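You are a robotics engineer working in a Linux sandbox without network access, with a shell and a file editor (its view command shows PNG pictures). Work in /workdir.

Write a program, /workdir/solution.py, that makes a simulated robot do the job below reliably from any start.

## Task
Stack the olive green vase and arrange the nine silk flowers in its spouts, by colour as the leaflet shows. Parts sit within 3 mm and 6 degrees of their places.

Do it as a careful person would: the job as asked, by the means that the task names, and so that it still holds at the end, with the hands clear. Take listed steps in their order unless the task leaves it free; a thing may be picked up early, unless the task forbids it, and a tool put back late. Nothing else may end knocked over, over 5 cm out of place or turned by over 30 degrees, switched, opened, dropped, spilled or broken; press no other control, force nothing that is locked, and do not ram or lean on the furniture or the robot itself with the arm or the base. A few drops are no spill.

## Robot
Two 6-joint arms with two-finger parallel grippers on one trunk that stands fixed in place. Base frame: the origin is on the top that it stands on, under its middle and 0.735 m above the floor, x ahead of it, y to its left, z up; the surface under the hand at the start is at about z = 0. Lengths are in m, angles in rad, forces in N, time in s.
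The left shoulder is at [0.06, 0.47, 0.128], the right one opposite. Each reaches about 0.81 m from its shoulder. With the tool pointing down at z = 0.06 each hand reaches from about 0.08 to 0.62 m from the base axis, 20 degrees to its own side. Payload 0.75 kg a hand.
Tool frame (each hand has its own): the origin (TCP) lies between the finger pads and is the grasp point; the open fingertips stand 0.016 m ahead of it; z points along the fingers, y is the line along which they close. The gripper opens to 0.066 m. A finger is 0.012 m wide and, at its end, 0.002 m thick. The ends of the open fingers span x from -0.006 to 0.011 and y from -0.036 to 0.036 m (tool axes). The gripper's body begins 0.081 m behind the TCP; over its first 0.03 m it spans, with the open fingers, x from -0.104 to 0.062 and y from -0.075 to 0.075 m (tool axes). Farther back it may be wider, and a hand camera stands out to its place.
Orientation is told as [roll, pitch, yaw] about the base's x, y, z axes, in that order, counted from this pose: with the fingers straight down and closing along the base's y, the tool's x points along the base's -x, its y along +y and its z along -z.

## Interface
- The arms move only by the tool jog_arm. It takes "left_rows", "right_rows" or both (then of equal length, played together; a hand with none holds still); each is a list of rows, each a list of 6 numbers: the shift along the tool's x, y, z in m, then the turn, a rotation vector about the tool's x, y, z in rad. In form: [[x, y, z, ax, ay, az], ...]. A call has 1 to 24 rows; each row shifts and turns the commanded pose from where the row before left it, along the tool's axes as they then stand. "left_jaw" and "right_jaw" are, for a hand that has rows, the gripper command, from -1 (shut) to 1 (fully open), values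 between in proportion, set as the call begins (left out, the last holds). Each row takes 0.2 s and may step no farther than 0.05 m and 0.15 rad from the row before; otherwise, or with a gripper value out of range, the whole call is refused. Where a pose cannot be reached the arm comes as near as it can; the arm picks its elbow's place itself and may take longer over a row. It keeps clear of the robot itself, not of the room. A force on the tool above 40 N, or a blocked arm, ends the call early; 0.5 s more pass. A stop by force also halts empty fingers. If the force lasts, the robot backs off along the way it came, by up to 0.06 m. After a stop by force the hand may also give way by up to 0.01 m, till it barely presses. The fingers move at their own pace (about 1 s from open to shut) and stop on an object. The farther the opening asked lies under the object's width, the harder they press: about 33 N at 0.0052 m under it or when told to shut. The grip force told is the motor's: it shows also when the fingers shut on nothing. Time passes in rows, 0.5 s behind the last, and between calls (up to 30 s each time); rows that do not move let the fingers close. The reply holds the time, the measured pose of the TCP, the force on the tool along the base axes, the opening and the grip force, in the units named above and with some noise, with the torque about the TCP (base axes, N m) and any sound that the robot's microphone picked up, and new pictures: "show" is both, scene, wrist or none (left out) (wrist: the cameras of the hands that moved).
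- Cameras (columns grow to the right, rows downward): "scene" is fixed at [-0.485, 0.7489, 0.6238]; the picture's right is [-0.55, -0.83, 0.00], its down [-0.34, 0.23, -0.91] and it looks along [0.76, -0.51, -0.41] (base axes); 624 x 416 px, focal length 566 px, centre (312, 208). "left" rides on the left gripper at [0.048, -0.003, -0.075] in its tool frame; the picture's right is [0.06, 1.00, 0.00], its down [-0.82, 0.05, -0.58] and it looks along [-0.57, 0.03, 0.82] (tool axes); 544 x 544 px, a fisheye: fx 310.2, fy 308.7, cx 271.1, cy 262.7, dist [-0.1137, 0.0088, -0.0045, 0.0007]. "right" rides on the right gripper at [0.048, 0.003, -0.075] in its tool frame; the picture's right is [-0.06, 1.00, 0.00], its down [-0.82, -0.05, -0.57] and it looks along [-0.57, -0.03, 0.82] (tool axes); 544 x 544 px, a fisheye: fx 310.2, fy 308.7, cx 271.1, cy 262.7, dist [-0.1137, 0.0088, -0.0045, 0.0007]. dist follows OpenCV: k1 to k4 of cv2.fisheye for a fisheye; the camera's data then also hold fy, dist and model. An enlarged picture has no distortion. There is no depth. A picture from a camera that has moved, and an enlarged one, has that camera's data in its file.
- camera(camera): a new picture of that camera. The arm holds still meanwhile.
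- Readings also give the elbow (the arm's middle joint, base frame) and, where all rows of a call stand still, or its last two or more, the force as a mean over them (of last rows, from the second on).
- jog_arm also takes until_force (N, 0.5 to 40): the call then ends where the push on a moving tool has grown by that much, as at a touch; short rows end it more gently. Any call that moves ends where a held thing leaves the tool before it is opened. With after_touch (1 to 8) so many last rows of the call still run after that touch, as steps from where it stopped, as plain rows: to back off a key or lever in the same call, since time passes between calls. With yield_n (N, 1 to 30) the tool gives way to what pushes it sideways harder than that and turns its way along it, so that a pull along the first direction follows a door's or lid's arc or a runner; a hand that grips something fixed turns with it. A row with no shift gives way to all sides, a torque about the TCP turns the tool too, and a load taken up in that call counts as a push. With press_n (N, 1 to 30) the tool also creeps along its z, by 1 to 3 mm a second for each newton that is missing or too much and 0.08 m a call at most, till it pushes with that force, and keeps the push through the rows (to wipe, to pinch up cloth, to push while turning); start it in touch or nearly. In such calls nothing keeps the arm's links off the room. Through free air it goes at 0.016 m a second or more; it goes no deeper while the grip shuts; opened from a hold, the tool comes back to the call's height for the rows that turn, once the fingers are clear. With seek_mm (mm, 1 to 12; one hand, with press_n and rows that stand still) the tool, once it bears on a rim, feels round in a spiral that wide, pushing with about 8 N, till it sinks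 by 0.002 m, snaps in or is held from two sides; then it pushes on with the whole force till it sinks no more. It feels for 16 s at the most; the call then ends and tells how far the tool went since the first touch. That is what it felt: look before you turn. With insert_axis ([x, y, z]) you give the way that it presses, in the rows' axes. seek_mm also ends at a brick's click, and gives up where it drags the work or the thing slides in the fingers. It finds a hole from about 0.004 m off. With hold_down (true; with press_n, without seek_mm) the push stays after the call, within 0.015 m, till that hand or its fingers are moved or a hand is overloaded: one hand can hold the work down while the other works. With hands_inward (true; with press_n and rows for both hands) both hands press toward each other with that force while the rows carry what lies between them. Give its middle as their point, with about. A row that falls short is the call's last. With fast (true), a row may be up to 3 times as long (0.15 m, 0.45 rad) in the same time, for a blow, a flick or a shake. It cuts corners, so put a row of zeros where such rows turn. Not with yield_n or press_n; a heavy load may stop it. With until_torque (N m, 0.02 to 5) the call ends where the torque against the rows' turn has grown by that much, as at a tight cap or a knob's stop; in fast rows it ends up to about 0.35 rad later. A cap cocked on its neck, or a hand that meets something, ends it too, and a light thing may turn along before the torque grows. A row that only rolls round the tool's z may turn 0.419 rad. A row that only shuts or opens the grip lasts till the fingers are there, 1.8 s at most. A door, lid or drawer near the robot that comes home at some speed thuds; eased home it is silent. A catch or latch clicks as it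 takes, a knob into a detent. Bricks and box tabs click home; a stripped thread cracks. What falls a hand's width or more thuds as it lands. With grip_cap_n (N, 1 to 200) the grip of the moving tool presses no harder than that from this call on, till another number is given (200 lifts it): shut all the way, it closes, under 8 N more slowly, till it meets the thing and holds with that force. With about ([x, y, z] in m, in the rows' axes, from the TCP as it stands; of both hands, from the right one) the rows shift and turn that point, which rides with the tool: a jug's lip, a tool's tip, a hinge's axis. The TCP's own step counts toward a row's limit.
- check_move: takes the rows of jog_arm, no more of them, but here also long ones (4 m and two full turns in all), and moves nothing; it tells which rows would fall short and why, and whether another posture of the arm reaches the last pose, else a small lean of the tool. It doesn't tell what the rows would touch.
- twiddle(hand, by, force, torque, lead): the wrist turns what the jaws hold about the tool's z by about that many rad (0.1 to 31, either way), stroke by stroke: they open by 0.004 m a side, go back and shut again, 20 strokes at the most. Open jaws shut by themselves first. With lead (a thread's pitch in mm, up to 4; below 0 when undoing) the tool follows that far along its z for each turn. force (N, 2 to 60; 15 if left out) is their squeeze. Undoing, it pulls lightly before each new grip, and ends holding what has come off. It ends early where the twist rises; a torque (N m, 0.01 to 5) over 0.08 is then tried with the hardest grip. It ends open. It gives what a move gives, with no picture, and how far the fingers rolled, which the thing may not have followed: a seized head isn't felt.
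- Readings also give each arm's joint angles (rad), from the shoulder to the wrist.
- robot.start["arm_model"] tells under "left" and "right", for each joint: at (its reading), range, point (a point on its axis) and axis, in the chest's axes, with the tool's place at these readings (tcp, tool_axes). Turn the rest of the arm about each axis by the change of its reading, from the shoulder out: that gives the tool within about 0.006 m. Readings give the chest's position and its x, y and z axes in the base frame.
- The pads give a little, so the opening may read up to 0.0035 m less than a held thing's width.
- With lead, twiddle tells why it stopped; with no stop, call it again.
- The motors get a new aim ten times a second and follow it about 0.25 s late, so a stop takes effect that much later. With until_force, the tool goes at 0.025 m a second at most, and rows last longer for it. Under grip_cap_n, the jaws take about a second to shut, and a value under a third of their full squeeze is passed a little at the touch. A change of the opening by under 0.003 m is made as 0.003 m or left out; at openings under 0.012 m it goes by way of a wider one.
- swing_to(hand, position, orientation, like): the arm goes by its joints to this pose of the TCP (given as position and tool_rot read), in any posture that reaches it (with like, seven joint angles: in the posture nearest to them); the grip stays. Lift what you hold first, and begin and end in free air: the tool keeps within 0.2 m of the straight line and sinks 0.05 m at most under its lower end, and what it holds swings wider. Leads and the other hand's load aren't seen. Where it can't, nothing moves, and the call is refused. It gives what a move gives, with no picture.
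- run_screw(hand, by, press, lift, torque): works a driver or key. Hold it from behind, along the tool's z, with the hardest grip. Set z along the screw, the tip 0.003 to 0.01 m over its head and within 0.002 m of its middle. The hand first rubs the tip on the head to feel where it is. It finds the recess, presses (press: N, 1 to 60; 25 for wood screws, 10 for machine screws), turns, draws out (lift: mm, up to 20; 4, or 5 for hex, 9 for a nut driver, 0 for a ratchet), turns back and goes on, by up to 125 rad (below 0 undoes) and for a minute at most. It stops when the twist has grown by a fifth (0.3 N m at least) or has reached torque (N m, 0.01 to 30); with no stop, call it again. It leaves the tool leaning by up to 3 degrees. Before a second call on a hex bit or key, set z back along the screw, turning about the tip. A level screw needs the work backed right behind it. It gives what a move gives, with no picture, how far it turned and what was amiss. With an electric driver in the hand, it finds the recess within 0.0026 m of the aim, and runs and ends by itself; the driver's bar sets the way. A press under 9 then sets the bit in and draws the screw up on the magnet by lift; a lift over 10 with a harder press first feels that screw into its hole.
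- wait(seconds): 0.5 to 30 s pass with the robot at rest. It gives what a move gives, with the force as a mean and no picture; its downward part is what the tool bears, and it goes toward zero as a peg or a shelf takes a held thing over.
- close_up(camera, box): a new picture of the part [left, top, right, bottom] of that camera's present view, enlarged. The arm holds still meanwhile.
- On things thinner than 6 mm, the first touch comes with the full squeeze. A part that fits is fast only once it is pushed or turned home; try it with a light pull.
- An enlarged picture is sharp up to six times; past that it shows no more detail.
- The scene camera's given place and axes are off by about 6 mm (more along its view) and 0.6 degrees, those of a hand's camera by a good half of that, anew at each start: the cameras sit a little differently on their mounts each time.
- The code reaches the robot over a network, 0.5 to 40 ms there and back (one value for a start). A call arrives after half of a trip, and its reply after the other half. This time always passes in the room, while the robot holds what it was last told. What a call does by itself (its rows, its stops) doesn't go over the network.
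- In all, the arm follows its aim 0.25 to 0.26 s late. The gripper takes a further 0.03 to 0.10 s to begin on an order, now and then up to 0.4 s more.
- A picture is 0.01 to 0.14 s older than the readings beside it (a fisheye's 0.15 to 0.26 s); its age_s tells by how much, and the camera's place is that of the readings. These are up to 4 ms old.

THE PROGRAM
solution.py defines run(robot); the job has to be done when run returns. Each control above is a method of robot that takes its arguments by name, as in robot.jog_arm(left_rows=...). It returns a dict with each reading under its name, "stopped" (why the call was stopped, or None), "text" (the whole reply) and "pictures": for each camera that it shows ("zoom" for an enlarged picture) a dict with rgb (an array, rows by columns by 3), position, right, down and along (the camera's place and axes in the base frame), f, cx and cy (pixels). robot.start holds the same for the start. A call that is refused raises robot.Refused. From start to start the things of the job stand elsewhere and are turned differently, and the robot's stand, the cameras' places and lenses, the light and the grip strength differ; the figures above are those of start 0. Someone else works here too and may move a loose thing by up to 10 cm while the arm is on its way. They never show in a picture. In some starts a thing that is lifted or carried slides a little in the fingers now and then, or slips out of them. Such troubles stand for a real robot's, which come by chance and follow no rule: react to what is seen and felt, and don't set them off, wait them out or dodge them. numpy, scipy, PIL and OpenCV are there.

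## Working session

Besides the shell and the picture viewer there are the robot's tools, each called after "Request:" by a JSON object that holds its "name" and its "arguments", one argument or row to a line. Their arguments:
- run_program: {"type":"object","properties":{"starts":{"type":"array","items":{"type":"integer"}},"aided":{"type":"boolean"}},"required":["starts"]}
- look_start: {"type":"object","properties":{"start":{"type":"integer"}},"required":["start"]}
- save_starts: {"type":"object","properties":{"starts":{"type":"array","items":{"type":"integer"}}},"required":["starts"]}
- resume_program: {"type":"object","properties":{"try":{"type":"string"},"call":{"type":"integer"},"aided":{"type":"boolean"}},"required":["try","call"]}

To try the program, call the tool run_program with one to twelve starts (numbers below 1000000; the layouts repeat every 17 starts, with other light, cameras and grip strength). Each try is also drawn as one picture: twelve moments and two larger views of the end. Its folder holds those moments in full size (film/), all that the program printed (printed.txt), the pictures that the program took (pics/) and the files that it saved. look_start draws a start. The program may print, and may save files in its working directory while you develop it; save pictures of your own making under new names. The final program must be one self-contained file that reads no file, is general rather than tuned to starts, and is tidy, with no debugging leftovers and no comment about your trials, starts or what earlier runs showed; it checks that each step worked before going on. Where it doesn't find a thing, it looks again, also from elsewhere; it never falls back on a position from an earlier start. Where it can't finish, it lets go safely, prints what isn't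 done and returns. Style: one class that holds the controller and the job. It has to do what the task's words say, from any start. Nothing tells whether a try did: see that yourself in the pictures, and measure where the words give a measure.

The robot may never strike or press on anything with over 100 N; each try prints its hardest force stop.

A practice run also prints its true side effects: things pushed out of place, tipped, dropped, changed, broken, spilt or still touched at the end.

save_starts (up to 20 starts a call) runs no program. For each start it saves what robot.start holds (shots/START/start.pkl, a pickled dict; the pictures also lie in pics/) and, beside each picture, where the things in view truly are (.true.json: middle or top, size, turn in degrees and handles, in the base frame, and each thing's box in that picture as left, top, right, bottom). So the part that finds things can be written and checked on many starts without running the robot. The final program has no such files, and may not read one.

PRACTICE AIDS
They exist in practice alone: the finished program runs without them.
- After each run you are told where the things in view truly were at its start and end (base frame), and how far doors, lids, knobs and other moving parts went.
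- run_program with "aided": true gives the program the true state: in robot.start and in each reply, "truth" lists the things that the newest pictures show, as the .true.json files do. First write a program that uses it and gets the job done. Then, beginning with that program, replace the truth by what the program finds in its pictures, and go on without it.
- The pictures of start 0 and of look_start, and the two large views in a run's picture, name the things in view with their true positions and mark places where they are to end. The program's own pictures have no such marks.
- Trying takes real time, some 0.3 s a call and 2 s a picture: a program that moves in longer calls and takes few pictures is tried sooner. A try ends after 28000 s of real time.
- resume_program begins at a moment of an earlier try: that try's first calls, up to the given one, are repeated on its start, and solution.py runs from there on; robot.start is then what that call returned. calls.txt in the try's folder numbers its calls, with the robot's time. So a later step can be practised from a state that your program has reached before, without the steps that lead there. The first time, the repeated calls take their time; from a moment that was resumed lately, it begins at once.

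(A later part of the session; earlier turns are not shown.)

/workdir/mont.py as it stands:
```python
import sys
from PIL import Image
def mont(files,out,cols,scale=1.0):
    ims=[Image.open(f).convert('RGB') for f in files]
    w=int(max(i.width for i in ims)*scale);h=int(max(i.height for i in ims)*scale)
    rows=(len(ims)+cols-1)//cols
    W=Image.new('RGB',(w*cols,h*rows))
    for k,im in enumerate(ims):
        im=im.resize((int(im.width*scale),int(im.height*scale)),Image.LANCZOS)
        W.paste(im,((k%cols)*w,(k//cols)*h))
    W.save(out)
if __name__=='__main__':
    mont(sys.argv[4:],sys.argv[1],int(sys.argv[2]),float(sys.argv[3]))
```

Request:
{"name": "run_program", "arguments": {
  "starts": [20,21,22,23],
  "aided": true
}}

```text
start 20: the program ran to its end; ended at 726 s after 531 calls; force stops 0; side effects: fv flower2 is still touched; picture: runs/022_start20/film.png
truly, at the start (base frame, m): vase tier middle [0.186, 0.137, 0.057], turned -78.0 degrees; vase neck middle [0.254, -0.206, 0.047], turned -78.0 degrees; silk marigold middle [0.344, 0.309, 0.067], turned -78.0 degrees; silk marigold middle [0.362, -0.229, 0.067], turned -78.0 degrees; silk marigold middle [0.292, -0.336, 0.067], turned -78.0 degrees; silk marigold middle [0.281, 0.198, 0.067], turned -78.0 degrees; silk daisy middle [0.458, -0.301, 0.067], turned -78.0 degrees; silk daisy middle [0.158, 0.269, 0.067], turned -78.0 degrees; silk daisy middle [0.251, 0.289, 0.067], turned -78.0 degrees; silk daisy middle [0.458, -0.205, 0.067], turned -78.0 degrees; silk marigold middle [0.373, 0.218, 0.067], turned -78.0 degrees; spouted vase middle [0.252, -0.028, 0.059], turned -78.0 degrees; flower kit board middle [0.335, -0.01, 0.02], turned -78.0 degrees;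 leaflet middle [0.566, 0.431, 0.133], turned -84.0 degrees
truly, at the end (base frame, m): vase tier middle [0.251, -0.027, 0.115], turned -79.0 degrees; vase neck middle [0.252, -0.027, 0.161], turned 30.0 degrees; silk marigold middle [0.254, -0.028, 0.221], turned -36.0 degrees; silk marigold middle [0.199, -0.108, 0.12], turned -40.0 degrees; silk marigold middle [0.347, -0.085, 0.149], turned -119.0 degrees; silk marigold middle [0.304, 0.053, 0.12], turned 154.0 degrees; silk daisy middle [0.299, -0.058, 0.179], turned -106.0 degrees; silk daisy middle [0.283, 0.02, 0.179], turned -53.0 degrees; silk daisy middle [0.204, 0.004, 0.179], turned -91.0 degrees; silk daisy middle [0.22, -0.074, 0.179], turned -177.0 degrees; silk marigold middle [0.171, 0.025, 0.12], turned -74.0 degrees; spouted vase middle [0.251, -0.027, 0.059], turned -78.0 degrees; flower kit board middle [0.335, -0.01, 0.02], turned -78.0 degrees; leaflet middle [0.566, 0.431, 0.133], turned -84.0 degrees
SETBACK the flower does not go home

start 21: the program ran to its end; ended at 188 s after 117 calls; force stops 0; side effects: fv neck is still touched; fv neck does not stay where it was left; picture: runs/022_start21/film.png
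truly, at the start (base frame, m): vase tier middle [0.186, 0.137, 0.057], turned -78.0 degrees; vase neck middle [0.254, -0.206, 0.047], turned -78.0 degrees; silk marigold middle [0.344, 0.309, 0.067], turned -78.0 degrees; silk marigold middle [0.362, -0.229, 0.067], turned -78.0 degrees; silk marigold middle [0.292, -0.336, 0.067], turned -78.0 degrees; silk marigold middle [0.281, 0.198, 0.067], turned -78.0 degrees; silk daisy middle [0.458, -0.301, 0.067], turned -78.0 degrees; silk daisy middle [0.158, 0.269, 0.067], turned -78.0 degrees; silk daisy middle [0.251, 0.289, 0.067], turned -78.0 degrees; silk daisy middle [0.458, -0.205, 0.067], turned -78.0 degrees; silk marigold middle [0.373, 0.218, 0.067], turned -78.0 degrees; spouted vase middle [0.252, -0.028, 0.059], turned -78.0 degrees; flower kit board middle [0.335, -0.01, 0.02], turned -78.0 degrees; leaflet middle [0.549, 0.514, 0.133], turned -82.0 degrees
truly, at the end (base frame, m): vase tier middle [0.252, -0.028, 0.115], turned -78.0 degrees; vase neck middle [0.246, -0.002, 0.199], turned 28.0 degrees; silk marigold middle [0.344, 0.309, 0.067], turned -78.0 degrees; silk marigold middle [0.362, -0.229, 0.067], turned -78.0 degrees; silk marigold middle [0.292, -0.336, 0.067], turned -78.0 degrees; silk marigold middle [0.281, 0.198, 0.067], turned -78.0 degrees; silk daisy middle [0.458, -0.301, 0.067], turned -78.0 degrees; silk daisy middle [0.158, 0.269, 0.067], turned -78.0 degrees; silk daisy middle [0.251, 0.289, 0.067], turned -78.0 degrees; silk daisy middle [0.458, -0.205, 0.067], turned -78.0 degrees; silk marigold middle [0.373, 0.218, 0.067], turned -78.0 degrees; spouted vase middle [0.252, -0.028, 0.059], turned -78.0 degrees; flower kit board middle [0.335, -0.01, 0.02], turned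 -78.0 degrees; leaflet middle [0.549, 0.514, 0.133], turned -82.0 degrees
SETBACK the vase neck is not in the hand as it was

start 22: the program ran to its end; ended at 246 s after 178 calls; force stops 0; side effects: fv neck is still touched; picture: runs/022_start22/film.png
truly, at the start (base frame, m): vase tier middle [0.186, 0.137, 0.057], turned -78.0 degrees; vase neck middle [0.254, -0.206, 0.047], turned -78.0 degrees; silk marigold middle [0.344, 0.309, 0.067], turned -78.0 degrees; silk marigold middle [0.362, -0.229, 0.067], turned -78.0 degrees; silk marigold middle [0.292, -0.336, 0.067], turned -78.0 degrees; silk marigold middle [0.281, 0.198, 0.067], turned -78.0 degrees; silk daisy middle [0.458, -0.301, 0.067], turned -78.0 degrees; silk daisy middle [0.158, 0.269, 0.067], turned -78.0 degrees; silk daisy middle [0.251, 0.289, 0.067], turned -78.0 degrees; silk daisy middle [0.458, -0.205, 0.067], turned -78.0 degrees; silk marigold middle [0.373, 0.218, 0.067], turned -78.0 degrees; spouted vase middle [0.252, -0.028, 0.059], turned -78.0 degrees; flower kit board middle [0.335, -0.01, 0.02], turned -78.0 degrees
truly, at the end (base frame, m): vase tier middle [0.252, -0.027, 0.115], turned -78.0 degrees; vase neck middle [0.254, -0.029, 0.177], turned 32.0 degrees; silk marigold middle [0.344, 0.309, 0.067], turned -78.0 degrees; silk marigold middle [0.362, -0.229, 0.067], turned -78.0 degrees; silk marigold middle [0.292, -0.336, 0.067], turned -78.0 degrees; silk marigold middle [0.281, 0.198, 0.067], turned -78.0 degrees; silk daisy middle [0.458, -0.301, 0.067], turned -78.0 degrees; silk daisy middle [0.158, 0.269, 0.067], turned -78.0 degrees; silk daisy middle [0.251, 0.289, 0.067], turned -78.0 degrees; silk daisy middle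 [0.458, -0.205, 0.067], turned -78.0 degrees; silk marigold middle [0.373, 0.218, 0.067], turned -78.0 degrees; spouted vase middle [0.252, -0.027, 0.059], turned -78.0 degrees; flower kit board middle [0.335, -0.01, 0.02], turned -78.0 degrees; leaflet middle [0.553, 0.508, 0.133], turned -83.0 degrees
SETBACK the vase neck does not go in

start 23: the program ran to its end; ended at 605 s after 425 calls; force stops 0; side effects: none; picture: runs/022_start23/film.png
truly, at the start (base frame, m): vase tier middle [0.186, 0.137, 0.057], turned -78.0 degrees; vase neck middle [0.254, -0.206, 0.047], turned -78.0 degrees; silk marigold middle [0.344, 0.309, 0.067], turned -78.0 degrees; silk marigold middle [0.362, -0.229, 0.067], turned -78.0 degrees; silk marigold middle [0.292, -0.336, 0.067], turned -78.0 degrees; silk marigold middle [0.281, 0.198, 0.067], turned -78.0 degrees; silk daisy middle [0.458, -0.301, 0.067], turned -78.0 degrees; silk daisy middle [0.158, 0.269, 0.067], turned -78.0 degrees; silk daisy middle [0.251, 0.289, 0.067], turned -78.0 degrees; silk daisy middle [0.458, -0.205, 0.067], turned -78.0 degrees; silk marigold middle [0.373, 0.218, 0.067], turned -78.0 degrees; spouted vase middle [0.252, -0.028, 0.059], turned -78.0 degrees; flower kit board middle [0.335, -0.01, 0.02], turned -78.0 degrees; leaflet middle [0.558, 0.421, 0.133], turned -82.0 degrees
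truly, at the end (base frame, m): vase tier middle [0.252, -0.027, 0.115], turned -80.0 degrees; vase neck middle [0.251, -0.027, 0.161], turned 29.0 degrees; silk marigold middle [0.254, -0.026, 0.221], turned -101.0 degrees; silk marigold middle [0.362, -0.229, 0.067], turned -78.0 degrees; silk marigold middle [0.292, -0.336, 0.067], turned -78.0 degrees; silk marigold middle [0.304, 0.053, 0.121], turned 149.0 degrees; silk daisy middle [0.299, -0.06, 0.179], turned -115.0 degrees; silk daisy middle [0.285, 0.019, 0.179], turned -64.0 degrees; silk daisy middle [0.205, 0.005, 0.179], turned -91.0 degrees; silk daisy middle [0.219, -0.074, 0.179], turned -174.0 degrees; silk marigold middle [0.172, 0.025, 0.12], turned -68.0 degrees; flower kit board middle [0.335, -0.01, 0.02], turned -78.0 degrees; spouted vase middle [0.252, -0.027, 0.059], turned -78.0 degrees; leaflet middle [0.558, 0.421, 0.133], turned -82.0 degrees; colour fan deck middle [0.25, -0.625, 0.009], turned -4.0 degrees
SETBACK the left arm finds no clear way
```

```bash
cd /workdir; grep -v "LOCATE\|CHECKPOINT" runs/022_start20/log.txt | sed 's/| vase.*//' | cut -c1-200
```

```text
  30   47s CAL [239.6 -28.2  10. ] yaw 12.1 tilt 0.0 [array([ 1.7,  0.7, -0.2, -3. ,  1.9, -2.1]), array([ 1.4,  1.1, -0.8, -2.8,  3.1,  2.5])] [np.float64(0.96), np.float64(0.9)]
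  53   88s SURVEY [('vase base', [240, -28]), ('vase tier', [179, 136]), ('vase neck', [243, -207]), ('orange', [365, 217]), ('orange', [334, 307]), ('yellow', [273, 198]), ('white', [445, -203]), ('w
  53   88s CHOSE 2 left None slot [ 0.   0.  57.2] thing [178.7 136.3  10. ]
  69  106s   LOAD pad [ 0.5  0.1 -0.1] lean 9.6 side -0.0 0.48/339 o31.3
  72  113s   LOAD pad [ 0.7  0.3 -0.7] lean 9.6 side 0.1 0.48/157 o31.3
  72  113s   SIGHT [-0.1 -0.2 42.6] yaw -90.1 tilt 0.1 pad [ 0.7  0.3 -0.7] lean 9.6 side 0.1 0.67/163 0.48/157 tier [252, -28, 159] z[111, 207] y-78 t0 
  79  121s   SIGHT [-0.1 -0.9 19.1] yaw -89.9 tilt 0.2 pad [ 0.8  0.4 -0.6] lean 9.7 side 0.2 0.94/152 0.91/175 tier [252, -28, 135] z[87, 183] y-78 t1 
  84  126s   SIGHT [-0.1  0.5 15.9] yaw -89.9 tilt 0.0 pad [ 0.8  0.4 -0.5] lean 9.7 side 0.2 0.92/147 0.89/175 tier [252, -27, 132] z[84, 180] y-78 t0 
  87  130s   SIGHT [-0.4  0.3  8.5] yaw -90.0 tilt 0.0 pad [ 0.7  0.3 -0.5] lean 9.7 side 0.2 0.90/155 0.91/175 tier [251, -27, 125] z[77, 173] y-78 t1 
  90  133s   SIGHT [ 0.1 -0.3  0.8] yaw -90.0 tilt 0.4 pad [ 0.7  0.3 -0.5] lean 9.5 side 0.2 0.86/159 0.89/175 tier [252, -27, 116] z[69, 164] y-78 t0 
  96  137s   CHECK [-0.4 -0.2 -1.3] yaw 0.9 tilt 0.4 0.89/384 0.77/364 0.76/368 0.65/371 tier [252, -27, 115] z[68, 163] y-78 t0 
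  96  138s CHOSE 3 right None slot [  0.    0.  114.7] thing [ 243.3 -207.2   10. ]
 116  160s   LOAD pad [-1.9 -0.3  0.8] lean 50.4 side -1.0 0.51/211 o14.9
 119  172s   LOAD pad [-1.9 -0.1  1.6] lean 50.1 side -0.0 0.38/120 o14.9
 119  172s   SIGHT [-0.9 -0.7 44.3] yaw 90.0 tilt 2.6 pad [-1.9 -0.1  1.6] lean 50.1 side -0.0 0.35/116 0.38/120 neck [250, -30, 205] z[167, 243] y30 t2 
 126  180s   SIGHT [ 0.3 -1.3 16.6] yaw 90.0 tilt 0.6 pad [-1.8 -0.2  1.6] lean 50.2 side 0.1 0.79/587 0.73/101 neck [253, -29, 179] z[142, 216] y30 t0 
 131  185s   SIGHT [-1.5  2.  17.3] yaw 90.0 tilt 0.5 pad [-1.8 -0.   1.5] lean 50.3 side 0.1 0.80/449 0.81/70 neck [250, -27, 179] z[142, 217] y31 t1 
 136  190s   SIGHT [ 0.6 -1.2 18. ] yaw 89.8 tilt 0.2 pad [-1.9 -0.2  1.5] lean 50.5 side 0.2 0.75/591 0.87/107 neck [253, -30, 181] z[143, 218] y31 t1 
 141  196s   SIGHT [ 0.4  0.  18.9] yaw 90.3 tilt 0.5 pad [-1.9 -0.1  1.4] lean 50.7 side 0.1 0.78/589 0.74/102 neck [253, -28, 181] z[144, 219] y31 t1 
 144  200s   SIGHT [-0.4 -0.   6.2] yaw 90.3 tilt 0.5 pad [-1.8 -0.   1.5] lean 50.8 side 0.1 0.84/353 0.88/41 neck [252, -29, 169] z[131, 206] y31 t1 
 147  204s   SIGHT [ 0.  -0.6  1.6] yaw 90.3 tilt 0.1 pad [-2.  -0.   1.4] lean 50.8 side 0.1 0.84/350 0.90/39 neck [252, -30, 163] z[126, 201] y31 t1 
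 149  206s   SIGHT [-0.1 -0.  -0.5] yaw 90.0 tilt 0.1 pad [-2.   0.1  1.4] lean 50.8 side 0.1 0.85/349 0.85/39 neck [252, -29, 161] z[124, 198] y31 t1 
 154  210s   CHECK [ 0.4 -0.1 -0.9] yaw 0.3 tilt 0.6 0.78/642 0.91/85 0.92/85 0.38/85 neck [252, -29, 161] z[124, 198] y31 t0 
 154  211s CHOSE 4 left orange slot [  0.    0.  153.7] thing [334.3 306.8  10. ]
 174  233s   LOAD pad [-0.2 -0.1  0.7] lean 58.7 side -0.1 0.78/129 o5.0
 178  245s   LOAD pad [-0.2  0.   0.5] lean 58.8 side -0.1 0.79/95 o5.0
 178  245s   SIGHT [ 3.9  2.8 67.4] yaw -49.9 tilt 1.0 pad [-0.2  0.   0.5] lean 58.8 side -0.1 0.81/91 0.79/95 gold [253, -25, 290] z[232, 347] y-37 t1 
 182  250s   SIGHT [-0.6  0.  38.5] yaw -50.5 tilt 0.3 pad [0.  0.  0.6] lean 59.0 side -0.1 0.65/243 0.98/85 gold [251, -28, 261] z[203, 319] y-37 t1 
 185  253s   SIGHT [ 0.5  0.4 28. ] yaw -49.9 tilt 0.2 pad [-0.1  0.   0.6] lean 59.0 side -0.2 0.71/287 0.99/72 gold [251, -28, 250] z[193, 308] y-36 t1 
 190  258s   SIGHT [ 0.8  0.1 -0.2] yaw -49.7 tilt 0.3 pad [-0.1  0.   0.5] lean 59.0 side -0.2 0.69/402 0.94/36 gold [251, -27, 222] z[165, 280] y-36 t1 
 195  263s   CHECK [ 0.1  0.1 -1.1] yaw -0.1 tilt 0.8 0.79/554 0.97/39 0.76/46 0.81/48 gold [253, -29, 221] z[163, 279] y-36 t3 
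 195  264s CHOSE 5 right white slot [ 21.5 -21.5 116.5] thing [ 447.7 -300.5   10. ]
 217  288s   LOAD pad [-0.4  0.  -1.6] lean 58.1 side 0.1 0.76/133 o4.8
 220  296s   LOAD pad [-0.5  0.1 -1.7] lean 58.0 side 0.2 0.78/82 o4.7
 220  296s   SIGHT [-0.9 -1.9 64.4] yaw 110.6 tilt 1.0 pad [-0.5  0.1 -1.7] lean 58.0 side 0.2 0.91/85 0.78/82 aisy [316, -75, 241] z[178, 304] y-104 t23 
 224  302s   SIGHT [ 0.  -0.8 40.9] yaw 109.8 tilt 0.1 pad [-0.4  0.1 -1.6] lean 58.0 side 0.2 0.78/418 1.00/83 aisy [310, -68, 218] z[155, 281] y-104 t24 
 227  306s   SIGHT [ 0.4 -0.1 28.7] yaw 109.9 tilt 0.2 pad [-0.5  0.1 -1.6] lean 58.0 side 0.2 0.76/455 0.95/73 aisy [307, -65, 207] z[144, 270] y-104 t24 
 232  313s   SIGHT [-0.3  0.7  0.5] yaw 109.9 tilt 0.1 pad [-0.4  0.1 -1.6] lean 58.0 side 0.2 0.77/576 0.95/39 aisy [297, -57, 181] z[118, 244] y-104 t24 
 237  318s   CHECK [-0.6 -0.2 -0.3] yaw -0.0 tilt 3.3 0.77/614 1.00/38 0.80/41 0.82/45 aisy [299, -58, 179] z[116, 242] y-104 t27 
 237  319s CHOSE 5 left white slot [-21.5  21.5 116.5] thing [243.4 288.2  10. ]
 258  343s   LOAD pad [-1.1  0.1 -1.5] lean 57.7 side -0.0 0.75/130 o4.9
 261  351s   LOAD pad [-1.5  0.4 -1.9] lean 57.9 side -0.1 0.71/63 o4.9
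 261  351s   SIGHT [-0.5 -1.7 66.1] yaw 89.8 tilt 1.2 pad [-1.5  0.4 -1.9] lean 57.9 side -0.1 0.80/60 0.71/63 aisy [184, 19, 240] z[175, 305] y-86 t25 
 265  356s   SIGHT [-0.7  0.5 39.3] yaw 90.0 tilt 0.1 pad [-1.4  0.4 -1.8] lean 58.0 side -0.1 0.82/481 0.80/56 aisy [193, 11, 216] z[152, 281] y-85 t24 
 268  361s   SIGHT [-0.5  1.5 28. ] yaw 90.0 tilt 0.3 pad [-1.4  0.4 -1.8] lean 58.0 side -0.2 0.78/501 0.90/51 aisy [197, 8, 205] z[141, 270] y-85 t24 
 273  368s   SIGHT [-0.2  0.8 -0.2] yaw 89.9 tilt 0.3 pad [-1.4  0.3 -1.8] lean 58.0 side -0.2 0.76/581 0.97/36 aisy [206, 2, 180] z[115, 244] y-85 t24 
 278  374s   CHECK [-0.8  0.1 -1.1] yaw 0.0 tilt 3.2 0.81/670 0.97/35 0.77/39 0.67/42 aisy [204, 2, 179] z[114, 244] y-87 t28 
 278  375s CHOSE 5 left white slot [ 21.5  21.5 116.5] thing [150.8 268.2  10. ]
 297  400s   LOAD pad [-1.1  0.  -1. ] lean 59.0 side -0.0 0.74/128 o5.0
 299  408s   LOAD pad [-1.1  0.1 -1.2] lean 59.4 side -0.3 0.75/88 o5.0
 299  408s   SIGHT [-2.1  0.9 66.3] yaw -169.6 tilt 1.6 pad [-1.1  0.1 -1.2] lean 59.4 side -0.3 0.78/88 0.75/88 aisy [294, 42, 241] z[177, 305] y-53 t24 
 303  414s   SIGHT [-0.6  1.  38.9] yaw -169.8 tilt 0.2 pad [-1.2  0.1 -1.3] lean 59.5 side -0.2 0.79/344 0.96/91 aisy [291, 34, 215] z[151, 278] y-54 t25 
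 306  419s   SIGHT [-0.3 -0.4 29.2] yaw -169.9 tilt 0.3 pad [-1.2  0.  -1.4] lean 59.5 side -0.1 0.76/348 0.95/84 aisy [290, 31, 205] z[142, 269] y-54 t26 
 311  429s   SIGHT [-1.9 -0.   0.3] yaw -170.0 tilt 0.2 pad [-1.1  0.  -1.3] lean 59.6 side -0.1 0.73/386 0.94/49 aisy [282, 20, 180] z[116, 243] y-54 t26 
 316  435s   CHECK [-0.1  0.2 -0.3] yaw -0.1 tilt 0.4 0.78/553 0.95/41 0.75/44 0.81/48 aisy [283, 20, 179] z[115, 243] y-53 t28 
 316  436s CHOSE 5 right white slot [-21.5 -21.5 116.5] thing [ 445.1 -203.3   10. ]
 338  472s   LOAD pad [-0.2  0.  -1.7] lean 57.5 side -0.1 0.77/141 o5.2
 342  492s   LOAD pad [-0.2  0.  -1.7] lean 57.7 side -0.1 0.75/92 o5.2
 342  492s   SIGHT [-1.1  1.4 68.3] yaw 120.7 tilt 0.9 pad [-0.2  0.  -1.7] lean 57.7 side -0.1 0.81/91 0.75/92 aisy [206, -98, 241] z[177, 306] y-175 t25 
 346  498s   SIGHT [ 1.7 -0.7 39.2] yaw 119.6 tilt 0.4 pad [-0.2  0.  -1.7] lean 57.8 side -0.1 0.74/464 0.92/92 aisy [210, -88, 216] z[151, 280] y-176 t24 
 349  503s   SIGHT [ 1.  -0.3 38.8] yaw 119.9 tilt 0.2 pad [-0.2  0.  -1.7] lean 57.8 side -0.1 0.77/464 0.95/92 aisy [212, -87, 216] z[151, 280] y-175 t24 
 352  507s   SIGHT [-1.1  0.5 29.5] yaw 120.2 tilt 0.2 pad [-0.2  0.  -1.7] lean 57.7 side -0.1 0.77/482 0.93/83 aisy [216, -83, 208] z[143, 272] y-175 t24 
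 357  515s   SIGHT [-0.2  1.  -0.7] yaw 120.1 tilt 0.2 pad [-0.3  0.  -1.7] lean 57.7 side -0.1 0.69/534 0.89/47 aisy [222, -73, 180] z[116, 244] y-175 t24 
 362  520s   CHECK [-0.9 -0.5 -0.5] yaw 0.0 tilt 3.4 0.73/594 0.67/42 0.41/46 0.82/39 aisy [222, -75, 179] z[115, 244] y-176 t27 
 362  522s CHOSE 6 left orange slot [-41.7  41.7  64.8] thing [365.1 217.2  10. ]
 384  557s   LOAD pad [-0.2  0.  -0.7] lean 58.1 side -0.0 0.79/140 o5.5
 388  575s   LOAD pad [-0.1  0.  -0.8] lean 58.2 side -0.1 0.84/94 o5.5
 388  575s   SIGHT [-7.9 -1.6 62.9] yaw 151.0 tilt 1.9 pad [-0.1  0.  -0.8] lean 58.2 side -0.1 0.83/98 0.84/94 gold [146, 43, 178] z[114, 243] y-79 t36 
 392  579s   SIGHT [-2.3  1.3 39.7] yaw 149.9 tilt 0.6 pad [-0.1  0.  -0.8] lean 58.2 side -0.0 0.73/450 0.94/106 gold [154, 38, 155] z[91, 220] y-80 t36 
 394  581s   SIGHT [-0.1 -0.1 38.6] yaw 149.6 tilt 0.3 pad [-0.1  0.  -0.8] lean 58.3 side -0.0 0.76/455 0.91/106 gold [153, 41, 153] z[89, 217] y-81 t36 
 397  585s   SIGHT [-0.6 -0.2 29.8] yaw 149.7 tilt 0.3 pad [-0.   0.  -0.7] lean 58.3 side -0.1 0.73/484 0.91/92 gold [158, 37, 146] z[82, 210] y-80 t36 
 402  591s   SIGHT [-2.1  2.1  0.3] yaw 150.1 tilt 0.6 pad [-0.2  0.  -0.9] lean 58.3 side -0.1 0.71/475 0.76/71 gold [172, 25, 123] z[59, 187] y-80 t37 
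 407  596s   CHECK [-0.1 -0.2 -0.6] yaw 0.0 tilt 1.9 0.73/496 0.82/44 0.71/49 0.70/54 gold [172, 25, 121] z[58, 183] y-72 t40 
 407  597s CHOSE 6 left yellow slot [41.7 41.7 64.8] thing [273. 198.  10.]
 427  617s   LOAD pad [-1.5  0.  -1.4] lean 59.7 side 0.1 0.80/137 o5.3
 431  629s   LOAD pad [-0.8  0.  -0.8] lean 59.5 side 0.1 0.87/100 o5.3
 431  629s   SIGHT [-5.3 -0.7 63.2] yaw -160.6 tilt 1.4 pad [-0.8  0.  -0.8] lean 59.5 side 0.1 0.96/98 0.87/100 gold [320, 80, 176] z[116, 236] y156 t37 
 435  633s   SIGHT [ 0.1 -0.2 40.4] yaw -160.2 tilt 0.3 pad [-0.9  0.  -0.8] lean 59.4 side 0.0 0.80/477 0.91/103 gold [315, 72, 154] z[94, 215] y155 t37 
 438  636s   SIGHT [-2.  -0.4 28.1] yaw -160.1 tilt 0.1 pad [-0.9  0.  -0.8] lean 59.4 side 0.0 0.77/503 0.97/86 gold [311, 64, 145] z[85, 206] y156 t37 
 443  642s   SIGHT [-0.6 -0.2 -0.3] yaw -159.8 tilt 0.3 pad [-0.9  0.  -0.8] lean 59.4 side 0.0 0.79/487 0.94/52 gold [303, 52, 122] z[61, 182] y156 t37 
 448  647s   CHECK [ 0.  -0.2 -0.5] yaw 0.0 tilt 1.4 0.82/479 0.93/46 0.85/52 0.80/54 gold [304, 53, 120] z[61, 180] y153 t40 
 448  648s CHOSE 6 right yellow slot [-41.7 -41.7  64.8] thing [ 348.8 -228.6   10. ]
 468  671s   LOAD pad [ 0.9 -0.  -0.7] lean 58.8 side 0.6 0.78/145 o7.0
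 470  677s   LOAD pad [ 0.4 -0.  -1.2] lean 59.3 side 0.6 0.66/70 o6.8
 470  677s   SIGHT [ 0.9 -0.9 64.5] yaw -89.4 tilt 1.4 pad [ 0.4 -0.  -1.2] lean 59.3 side 0.6 0.72/71 0.66/70 gold [181, -138, 175] z[112, 239] y-57 t36 
 475  682s   SIGHT [-0.8 -0.8 38.3] yaw -90.0 tilt 0.2 pad [ 0.4 -0.  -1.2] lean 59.5 side 0.6 0.71/552 0.86/92 gold [191, -127, 156] z[92, 219] y-57 t36 
 478  685s   SIGHT [-1.3 -1.1 29.1] yaw -90.3 tilt 0.4 pad [ 0.4 -0.1 -1.2] lean 59.5 side 0.6 0.72/512 0.85/89 gold [195, -122, 149] z[85, 212] y-57 t36 
 483  692s   SIGHT [-0.5 -0.3 -1.1] yaw -89.6 tilt 0.4 pad [ 0.3  0.1 -1.2] lean 59.5 side 0.6 0.76/577 0.80/46 gold [203, -108, 124] z[60, 188] y-59 t35 
 488  697s   CHECK [-1.2 -0.1 -0.5] yaw 0.0 tilt 4.0 0.74/715 0.89/44 0.68/47 0.70/50 gold [201, -108, 121] z[61, 180] y-39 t40 
 488  697s CHOSE 6 right orange slot [ 41.7 -41.7  64.8] thing [ 281.1 -336.8   10. ]
 507  715s   LOAD pad [-0.3 -0.   0.7] lean 56.5 side -0.0 0.75/130 o5.0
 509  721s   LOAD pad [-0.5  0.1  0.7] lean 56.4 side 0.1 0.77/62 o5.0
 509  721s   SIGHT [-6.4 -2.2 63.1] yaw 100.3 tilt 1.1 pad [-0.5  0.1  0.7] lean 56.4 side 0.1 0.89/62 0.77/62 gold [355, -102, 182] z[122, 241] y-123 t35 
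 513  724s   SIGHT [-0.3 -0.4 40.4] yaw 100.0 tilt 0.3 pad [-0.4  0.1  0.8] lean 56.5 side 0.1 0.70/580 0.96/76 gold [350, -96, 159] z[99, 219] y-122 t35 
 516  728s   SIGHT [-0.1  0.4 29.2] yaw 100.0 tilt 0.4 pad [-0.5  0.   0.7] lean 56.5 side 0.0 0.73/540 0.96/77 gold [346, -92, 150] z[90, 209] y-122 t36 
 522  735s   SIGHT [-0.2  6.  13.5] yaw 100.1 tilt 2.1 pad [-0.5  0.1  0.7] lean 56.5 side -0.0 0.78/575 0.95/58 gold [347, -86, 149] z[87, 211] y-120 t35 
 525  740s   SIGHT [-0.4  7.1 10.6] yaw 100.0 tilt 2.3 pad [-0.5 -0.1  0.8] lean 56.5 side 0.2 0.77/580 0.91/57 vase [252, -27, 59] z[10, 109] y-78 t0
 528  743s   SIGHT [0.3 5.7 6.7] yaw 99.9 tilt 2.0 pad [-0.5 -0.1  0.8] lean 56.5 side 0.2 0.76/632 0.95/44 vase [252, -27, 59] z[10, 109] y-78 t0
 528  743s SETBACK the flower does not go home
```

```bash
cd /workdir && tail -n 12 runs/022_start21/log.txt | sed 's/| vase.*//' | cut -c1-200;  echo; tail -n 42 runs/022_start22/log.txt | sed 's/| vase.*//' | cut -c1-200; echo; tail -n 8 runs/022_start23/log.txt | sed 's/| vase.*//' | cut -c1-200; grep -h "LOAD\|CAL" runs/022_start2[123]/log.txt
```

```text
  83  124s   SIGHT [ 0.2 -0.8  7.7] yaw -89.8 tilt 0.1 pad [-0.9  0.3  0.6] lean 9.3 side 0.4 0.86/253 0.75/273 tier [252, -28, 124] z[76, 171] y-79 t0 
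  86  127s   SIGHT [ 0.2 -0.5 -0.4] yaw -90.0 tilt 0.5 pad [-1.   0.3  0.5] lean 9.1 side 0.4 0.84/268 0.72/275 tier [252, -27, 116] z[68, 163] y-79 t0 
  92  132s   CHECK [ 0.2  0.8 -1.4] yaw -0.7 tilt 1.1 0.89/382 0.88/372 0.75/377 0.58/384 tier [252, -27, 115] z[68, 163] y-79 t0 
  92  132s CHECKPOINT
  92  132s CHOSE 3 right None slot [  0.    0.  114.7] thing [ 254.7 -206.    10. ]
  97  141s   LOCATE [ 252.1 -203.3   11. ] yaw 12.8 tilt 0.2 0.76/207 0.65/203
  99  143s   LOCATE [ 252.  -203.4   11.6] yaw 12.5 tilt 0.3 0.77/269
 104  146s   LOCATE [ 252.5 -203.    11.8] yaw 12.6 tilt 0.5 0.80/285
 111  154s   LOAD pad [ 0.3 -0.5  0.4] lean 46.6 side 0.0 0.41/221 o15.0
 114  164s   LOAD pad [ 0.3 -0.5  0.4] lean 46.6 side 0.0 0.26/122 o15.7
 114  164s SETBACK the vase neck is not in the hand as it was
 114  164s CHECKPOINT

  29   46s CAL [249.7 -27.4  10. ] yaw 12.3 tilt 0.0 [array([ 0.9,  0.5, -0.3, -1.8, -0.1, -0.8]), array([ 0.7,  0.9, -0.6, -1.4,  0.4,  4.4])] [np.float64(0.93), np.float64(0.99)]
  51   85s SURVEY [('vase base', [250, -27]), ('vase tier', [185, 138]), ('vase neck', [252, -206]), ('orange', [372, 217]), ('orange', [343, 311]), ('yellow', [280, 200]), ('white', [455, -205]), ('w
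  51   85s CHECKPOINT
  51   85s CHOSE 2 left None slot [ 0.   0.  57.2] thing [185.5 137.6  10. ]
  53   91s   LOCATE [184.2 139.1   9.7] yaw 12.3 tilt 1.1 0.84/356 0.50/356
  55   93s   LOCATE [184.4 139.2   9.5] yaw 12.3 tilt 1.0 0.84/445
  60   96s   LOCATE [184.1 138.7   9.1] yaw 12.3 tilt 1.0 0.79/344
  66  104s   LOAD pad [-1.1  0.1 -0.3] lean 9.9 side 0.3 0.42/328 o31.2
  69  110s   LOAD pad [-1.   0.3 -0.8] lean 9.7 side 0.5 0.58/156 o31.2
  69  110s   SIGHT [ 0.2 -0.5 41.3] yaw -89.8 tilt 0.3 pad [-1.   0.3 -0.8] lean 9.7 side 0.5 0.69/161 0.58/156 tier [252, -28, 158] z[110, 206] y-78 t1 
  75  117s   SIGHT [ 0.1  0.5 15.6] yaw -90.0 tilt 0.2 pad [-1.   0.3 -0.7] lean 9.8 side 0.5 0.95/146 0.91/170 tier [252, -27, 132] z[84, 180] y-78 t0 
  78  121s   SIGHT [-0.4  0.1  7. ] yaw -90.0 tilt 0.1 pad [-1.   0.3 -0.5] lean 9.8 side 0.5 0.95/154 0.89/170 tier [252, -27, 123] z[75, 171] y-78 t1 
  81  125s   SIGHT [ 0.3  0.7 -0.2] yaw -89.9 tilt 0.4 pad [-1.   0.2 -0.6] lean 10.1 side 0.5 0.88/201 0.87/219 tier [252, -27, 116] z[68, 163] y-78 t0 
  87  130s   CHECK [-0.4  0.8 -1.2] yaw -0.0 tilt 1.0 0.90/361 0.87/372 0.78/367 0.79/367 tier [252, -27, 115] z[68, 163] y-78 t0 
  87  130s CHECKPOINT
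  87  130s CHOSE 3 right None slot [  0.    0.  114.7] thing [ 252.  -205.9   10. ]
  92  139s   LOCATE [ 250.4 -202.9   10.8] yaw 12.4 tilt 0.1 0.86/210 0.86/210
  94  141s   LOCATE [ 250.3 -202.7   11.1] yaw 12.4 tilt 0.2 0.81/276
  98  144s   LOCATE [ 250.7 -202.7   10.3] yaw 12.5 tilt 0.8 0.76/290
 105  152s   LOAD pad [-1.  -0.5  0.7] lean 47.1 side -0.5 0.36/205 o15.0
 108  161s   LOAD pad [-2.1  0.   0.5] lean 47.8 side -0.2 0.41/115 o15.0
 108  161s   SIGHT [-0.9 -2.  44.6] yaw 89.9 tilt 1.3 pad [-2.1  0.   0.5] lean 47.8 side -0.2 0.39/116 0.41/115 neck [252, -31, 207] z[169, 245] y28 t3 
 115  169s   SIGHT [-0.2 -0.3 17.3] yaw 90.1 tilt 0.6 pad [-2.1  0.2  0.5] lean 47.9 side -0.3 0.79/440 0.72/69 neck [253, -29, 180] z[142, 218] y28 t2 
 118  173s   SIGHT [ 0.   2.4 13.3] yaw 89.7 tilt 0.4 pad [-1.9  0.2  0.6] lean 48.0 side -0.3 0.84/343 0.83/42 neck [253, -27, 176] z[138, 215] y29 t3 
 122  178s   SIGHT [-0.3 -0.  18.3] yaw 89.6 tilt 0.4 pad [-1.9  0.3  0.6] lean 48.2 side -0.4 0.76/576 0.69/102 neck [253, -29, 181] z[143, 220] y29 t4 
 125  181s   SIGHT [-1.   1.8 13.1] yaw 90.2 tilt 0.4 pad [-1.9  0.4  0.6] lean 48.2 side -0.5 0.84/344 0.79/42 neck [252, -28, 176] z[138, 215] y30 t4 
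 130  187s   SIGHT [ 0.5  0.4 18.8] yaw 89.9 tilt 0.2 pad [-1.9  0.3  0.6] lean 48.3 side -0.5 0.80/437 0.70/71 neck [254, -29, 182] z[144, 221] y30 t5 
 133  190s   SIGHT [ 0.2  1.3 13.5] yaw 90.1 tilt 0.4 pad [-1.9  0.3  0.6] lean 48.3 side -0.5 0.78/442 0.75/59 neck [254, -29, 177] z[138, 215] y30 t5 
 136  194s   SIGHT [ 0.6  0.1 17.5] yaw 90.3 tilt 0.3 pad [-1.8  0.3  0.6] lean 48.4 side -0.5 0.79/442 0.70/71 neck [254, -30, 181] z[142, 220] y30 t5 
 139  197s   SIGHT [ 1.1  0.9 13.5] yaw 89.9 tilt 0.5 pad [-1.8  0.3  0.6] lean 48.5 side -0.5 0.79/444 0.80/59 neck [254, -29, 177] z[138, 215] y30 t5 
 144  203s   SIGHT [ 0.4  0.7 19.6] yaw 89.4 tilt 0.3 pad [-1.9  0.2  0.6] lean 48.5 side -0.5 0.81/430 0.68/71 neck [254, -29, 183] z[144, 221] y30 t5 
 147  206s   SIGHT [ 0.7  2.3 13.4] yaw 89.8 tilt 0.8 pad [-1.8  0.2  0.6] lean 48.6 side -0.5 0.80/431 0.75/60 neck [254, -28, 177] z[138, 215] y30 t5 
 152  211s   SIGHT [-0.4  0.4 20.2] yaw 90.4 tilt 0.3 pad [-1.9  0.2  0.5] lean 48.7 side -0.5 0.79/580 0.63/102 neck [253, -29, 183] z[144, 222] y31 t6 
 156  215s   SIGHT [ 0.6  3.3 13.2] yaw 90.0 tilt 0.8 pad [-1.8  0.1  0.6] lean 48.8 side -0.4 0.84/430 0.80/60 neck [254, -28, 177] z[138, 215] y31 t6 
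 159  219s   SIGHT [-0.   0.4 17.4] yaw 90.0 tilt 0.0 pad [-1.8  0.1  0.5] lean 48.8 side -0.4 0.81/429 0.75/68 neck [254, -30, 181] z[142, 220] y31 t7 
 162  222s   SIGHT [ 0.9  0.2 13.5] yaw 89.8 tilt 0.4 pad [-1.8  0.1  0.5] lean 48.9 side -0.5 0.79/446 0.74/58 neck [255, -30, 177] z[138, 216] y31 t7 
 167  227s   SIGHT [-1.3 -0.5 17.8] yaw 90.0 tilt 0.8 pad [-1.9  0.2  0.4] lean 49.1 side -0.5 0.78/574 0.55/101 neck [253, -31, 181] z[142, 221] y31 t7 
 172  232s   SIGHT [ 0.2 -0.  18.5] yaw 90.1 tilt 0.1 pad [-1.8  0.2  0.4] lean 49.2 side -0.5 0.84/428 0.67/69 neck [254, -31, 182] z[143, 221] y31 t6 
 175  235s   SIGHT [ 1.1  1.1 13.4] yaw 90.2 tilt 0.8 pad [-1.9  0.2  0.4] lean 49.2 side -0.5 0.85/432 0.75/59 neck [254, -30, 177] z[138, 216] y32 t6 
 175  235s SETBACK the vase neck does not go in
 175  235s CHECKPOINT

 408  606s   SIGHT [ 0.2 -0.4 41.5] yaw -159.9 tilt 0.1 pad [-0.8  0.1 -1.1] lean 57.5 side -0.1 0.75/458 0.94/100 gold [319, 74, 156] z[95, 217] y155 t36 
 412  610s   SIGHT [ 0.2  0.6 28.4] yaw -159.8 tilt 0.2 pad [-0.8  0.1 -1.1] lean 57.5 side -0.1 0.75/517 0.96/83 gold [314, 68, 145] z[84, 206] y155 t36 
 417  617s   SIGHT [-1.2 -0.3  1. ] yaw -160.5 tilt 0.5 pad [-0.8  0.  -1. ] lean 57.5 side -0.1 0.75/515 0.91/45 gold [304, 52, 124] z[63, 185] y155 t36 
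 422  621s   CHECK [ 0.1 -0.1 -1.1] yaw -0.1 tilt 1.0 0.83/470 0.96/45 0.72/50 0.67/54 gold [304, 53, 121] z[63, 178] y149 t40 
 422  621s CHECKPOINT
 422  622s CHOSE 6 right yellow slot [-41.7 -41.7  64.8] thing [ 354.4 -229.4   10. ]
 422  622s SETBACK the left arm finds no clear way
 422  622s CHECKPOINT
  34   52s CAL [248.1 -26.7  10. ] yaw 12.8 tilt 0.0 [array([-0.9, -0.3, -0. ,  2. ,  1.8,  1.5]), array([ 1. ,  0.1, -0.1, -0.1, -1.1, -1. ])] [np.float64(0.97), np.float64(0.74)]
  71  106s   LOAD pad [-0.7  0.2  0. ] lean 9.4 side 0.3 0.31/349 o31.4
  74  113s   LOAD pad [-0.9  0.3  0.9] lean 9.4 side 0.4 0.47/149 o31.4
 111  154s   LOAD pad [ 0.3 -0.5  0.4] lean 46.6 side 0.0 0.41/221 o15.0
 114  164s   LOAD pad [ 0.3 -0.5  0.4] lean 46.6 side 0.0 0.26/122 o15.7
  29   46s CAL [249.7 -27.4  10. ] yaw 12.3 tilt 0.0 [array([ 0.9,  0.5, -0.3, -1.8, -0.1, -0.8]), array([ 0.7,  0.9, -0.6, -1.4,  0.4,  4.4])] [np.float64(0.93), np.float64(0.99)]
  66  104s   LOAD pad [-1.1  0.1 -0.3] lean 9.9 side 0.3 0.42/328 o31.2
  69  110s   LOAD pad [-1.   0.3 -0.8] lean 9.7 side 0.5 0.58/156 o31.2
 105  152s   LOAD pad [-1.  -0.5  0.7] lean 47.1 side -0.5 0.36/205 o15.0
 108  161s   LOAD pad [-2.1  0.   0.5] lean 47.8 side -0.2 0.41/115 o15.0
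  35   54s CAL [244.3 -29.2  10. ] yaw 12.7 tilt 0.0 [array([-0. ,  0.5,  0. ,  1.2,  1.9, -2.7]), array([ 1.9,  0.8, -0.4, -3.7,  0.6, -0.3])] [np.float64(0.98), np.float64(0.84)]
  74  115s   LOAD pad [-0.9  0.2 -0.2] lean 9.6 side 0.9 0.33/332 o31.4
  77  123s   LOAD pad [-0.7  0.4 -0.7] lean 9.6 side 1.1 0.48/160 o31.4
 116  164s   LOAD pad [-1.1 -0.7  0.7] lean 50.3 side 0.1 0.48/207 o14.6
 119  174s   LOAD pad [-1.2 -0.2  1.1] lean 51.2 side 1.1 0.37/125 o14.6
 156  215s   LOAD pad [ 0.2 -0.   0.6] lean 57.4 side -0.3 0.79/126 o4.8
 160  228s   LOAD pad [0.1 0.1 0.3] lean 57.8 side -0.3 0.77/91 o4.8
 195  268s   LOAD pad [-2.2 -0.3 -1.4] lean 58.5 side 0.3 0.77/137 o5.0
 198  276s   LOAD pad [-2.1 -0.2 -1.5] lean 58.2 side 0.4 0.77/90 o5.0
 236  324s   LOAD pad [-1.2  0.1 -0.7] lean 58.7 side -0.1 0.79/126 o4.8
 239  331s   LOAD pad [-1.5  0.4 -1. ] lean 58.7 side -0.3 0.71/65 o4.5
 274  374s   LOAD pad [-0.   0.1 -0.4] lean 58.1 side -0.1 0.74/141 o5.6
 276  381s   LOAD pad [ 0.1  0.1 -0.7] lean 58.8 side -0.1 0.90/94 o5.3
 318  445s   LOAD pad [-1.8 -0.2 -1.1] lean 58.5 side 0.3 0.76/136 o5.0
 322  464s   LOAD pad [-1.6 -0.1 -1. ] lean 58.4 side 0.3 0.74/93 o5.0
 360  525s   LOAD pad [-0.3  0.1 -1.1] lean 57.7 side -0.2 0.78/136 o5.3
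 364  545s   LOAD pad [-0.3  0.1 -1.3] lean 58.3 side -0.3 0.86/97 o5.3
 400  589s   LOAD pad [-0.9  0.1 -1. ] lean 57.1 side 0.0 0.77/130 o5.0
 404  601s   LOAD pad [-0.8  0.1 -1. ] lean 57.5 side -0.0 0.87/97 o5.0
```

```bash
cd /workdir && python3 mont.py /tmp/m.png 3 0.8 runs/022_start21/v/0111.jpg runs/022_start21/v/0114.jpg runs/022_start21/v/0116.jpg runs/022_start22/v/0105.jpg runs/022_start22/v/0108.jpg runs/022_start22/v/0172.jpg; ls runs/022_start21/v | tail; tail -n 12 runs/022_start21/calls.txt | cut -c1-200
```

```text
0104.jpg
0104.pkl
0111.jpg
0111.pkl
0114.jpg
0114.pkl
0115.jpg
0115.pkl
0116.jpg
0116.pkl
106 173.1 s jog_arm
107 174.0 s jog_arm
108 174.9 s jog_arm
109 175.8 s jog_arm
110 176.8 s jog_arm
111 176.8 s close_up
112 182.4 s jog_arm
113 186.9 s jog_arm
114 186.9 s close_up
115 187.4 s camera
116 187.5 s camera
117 187.5 s camera
```

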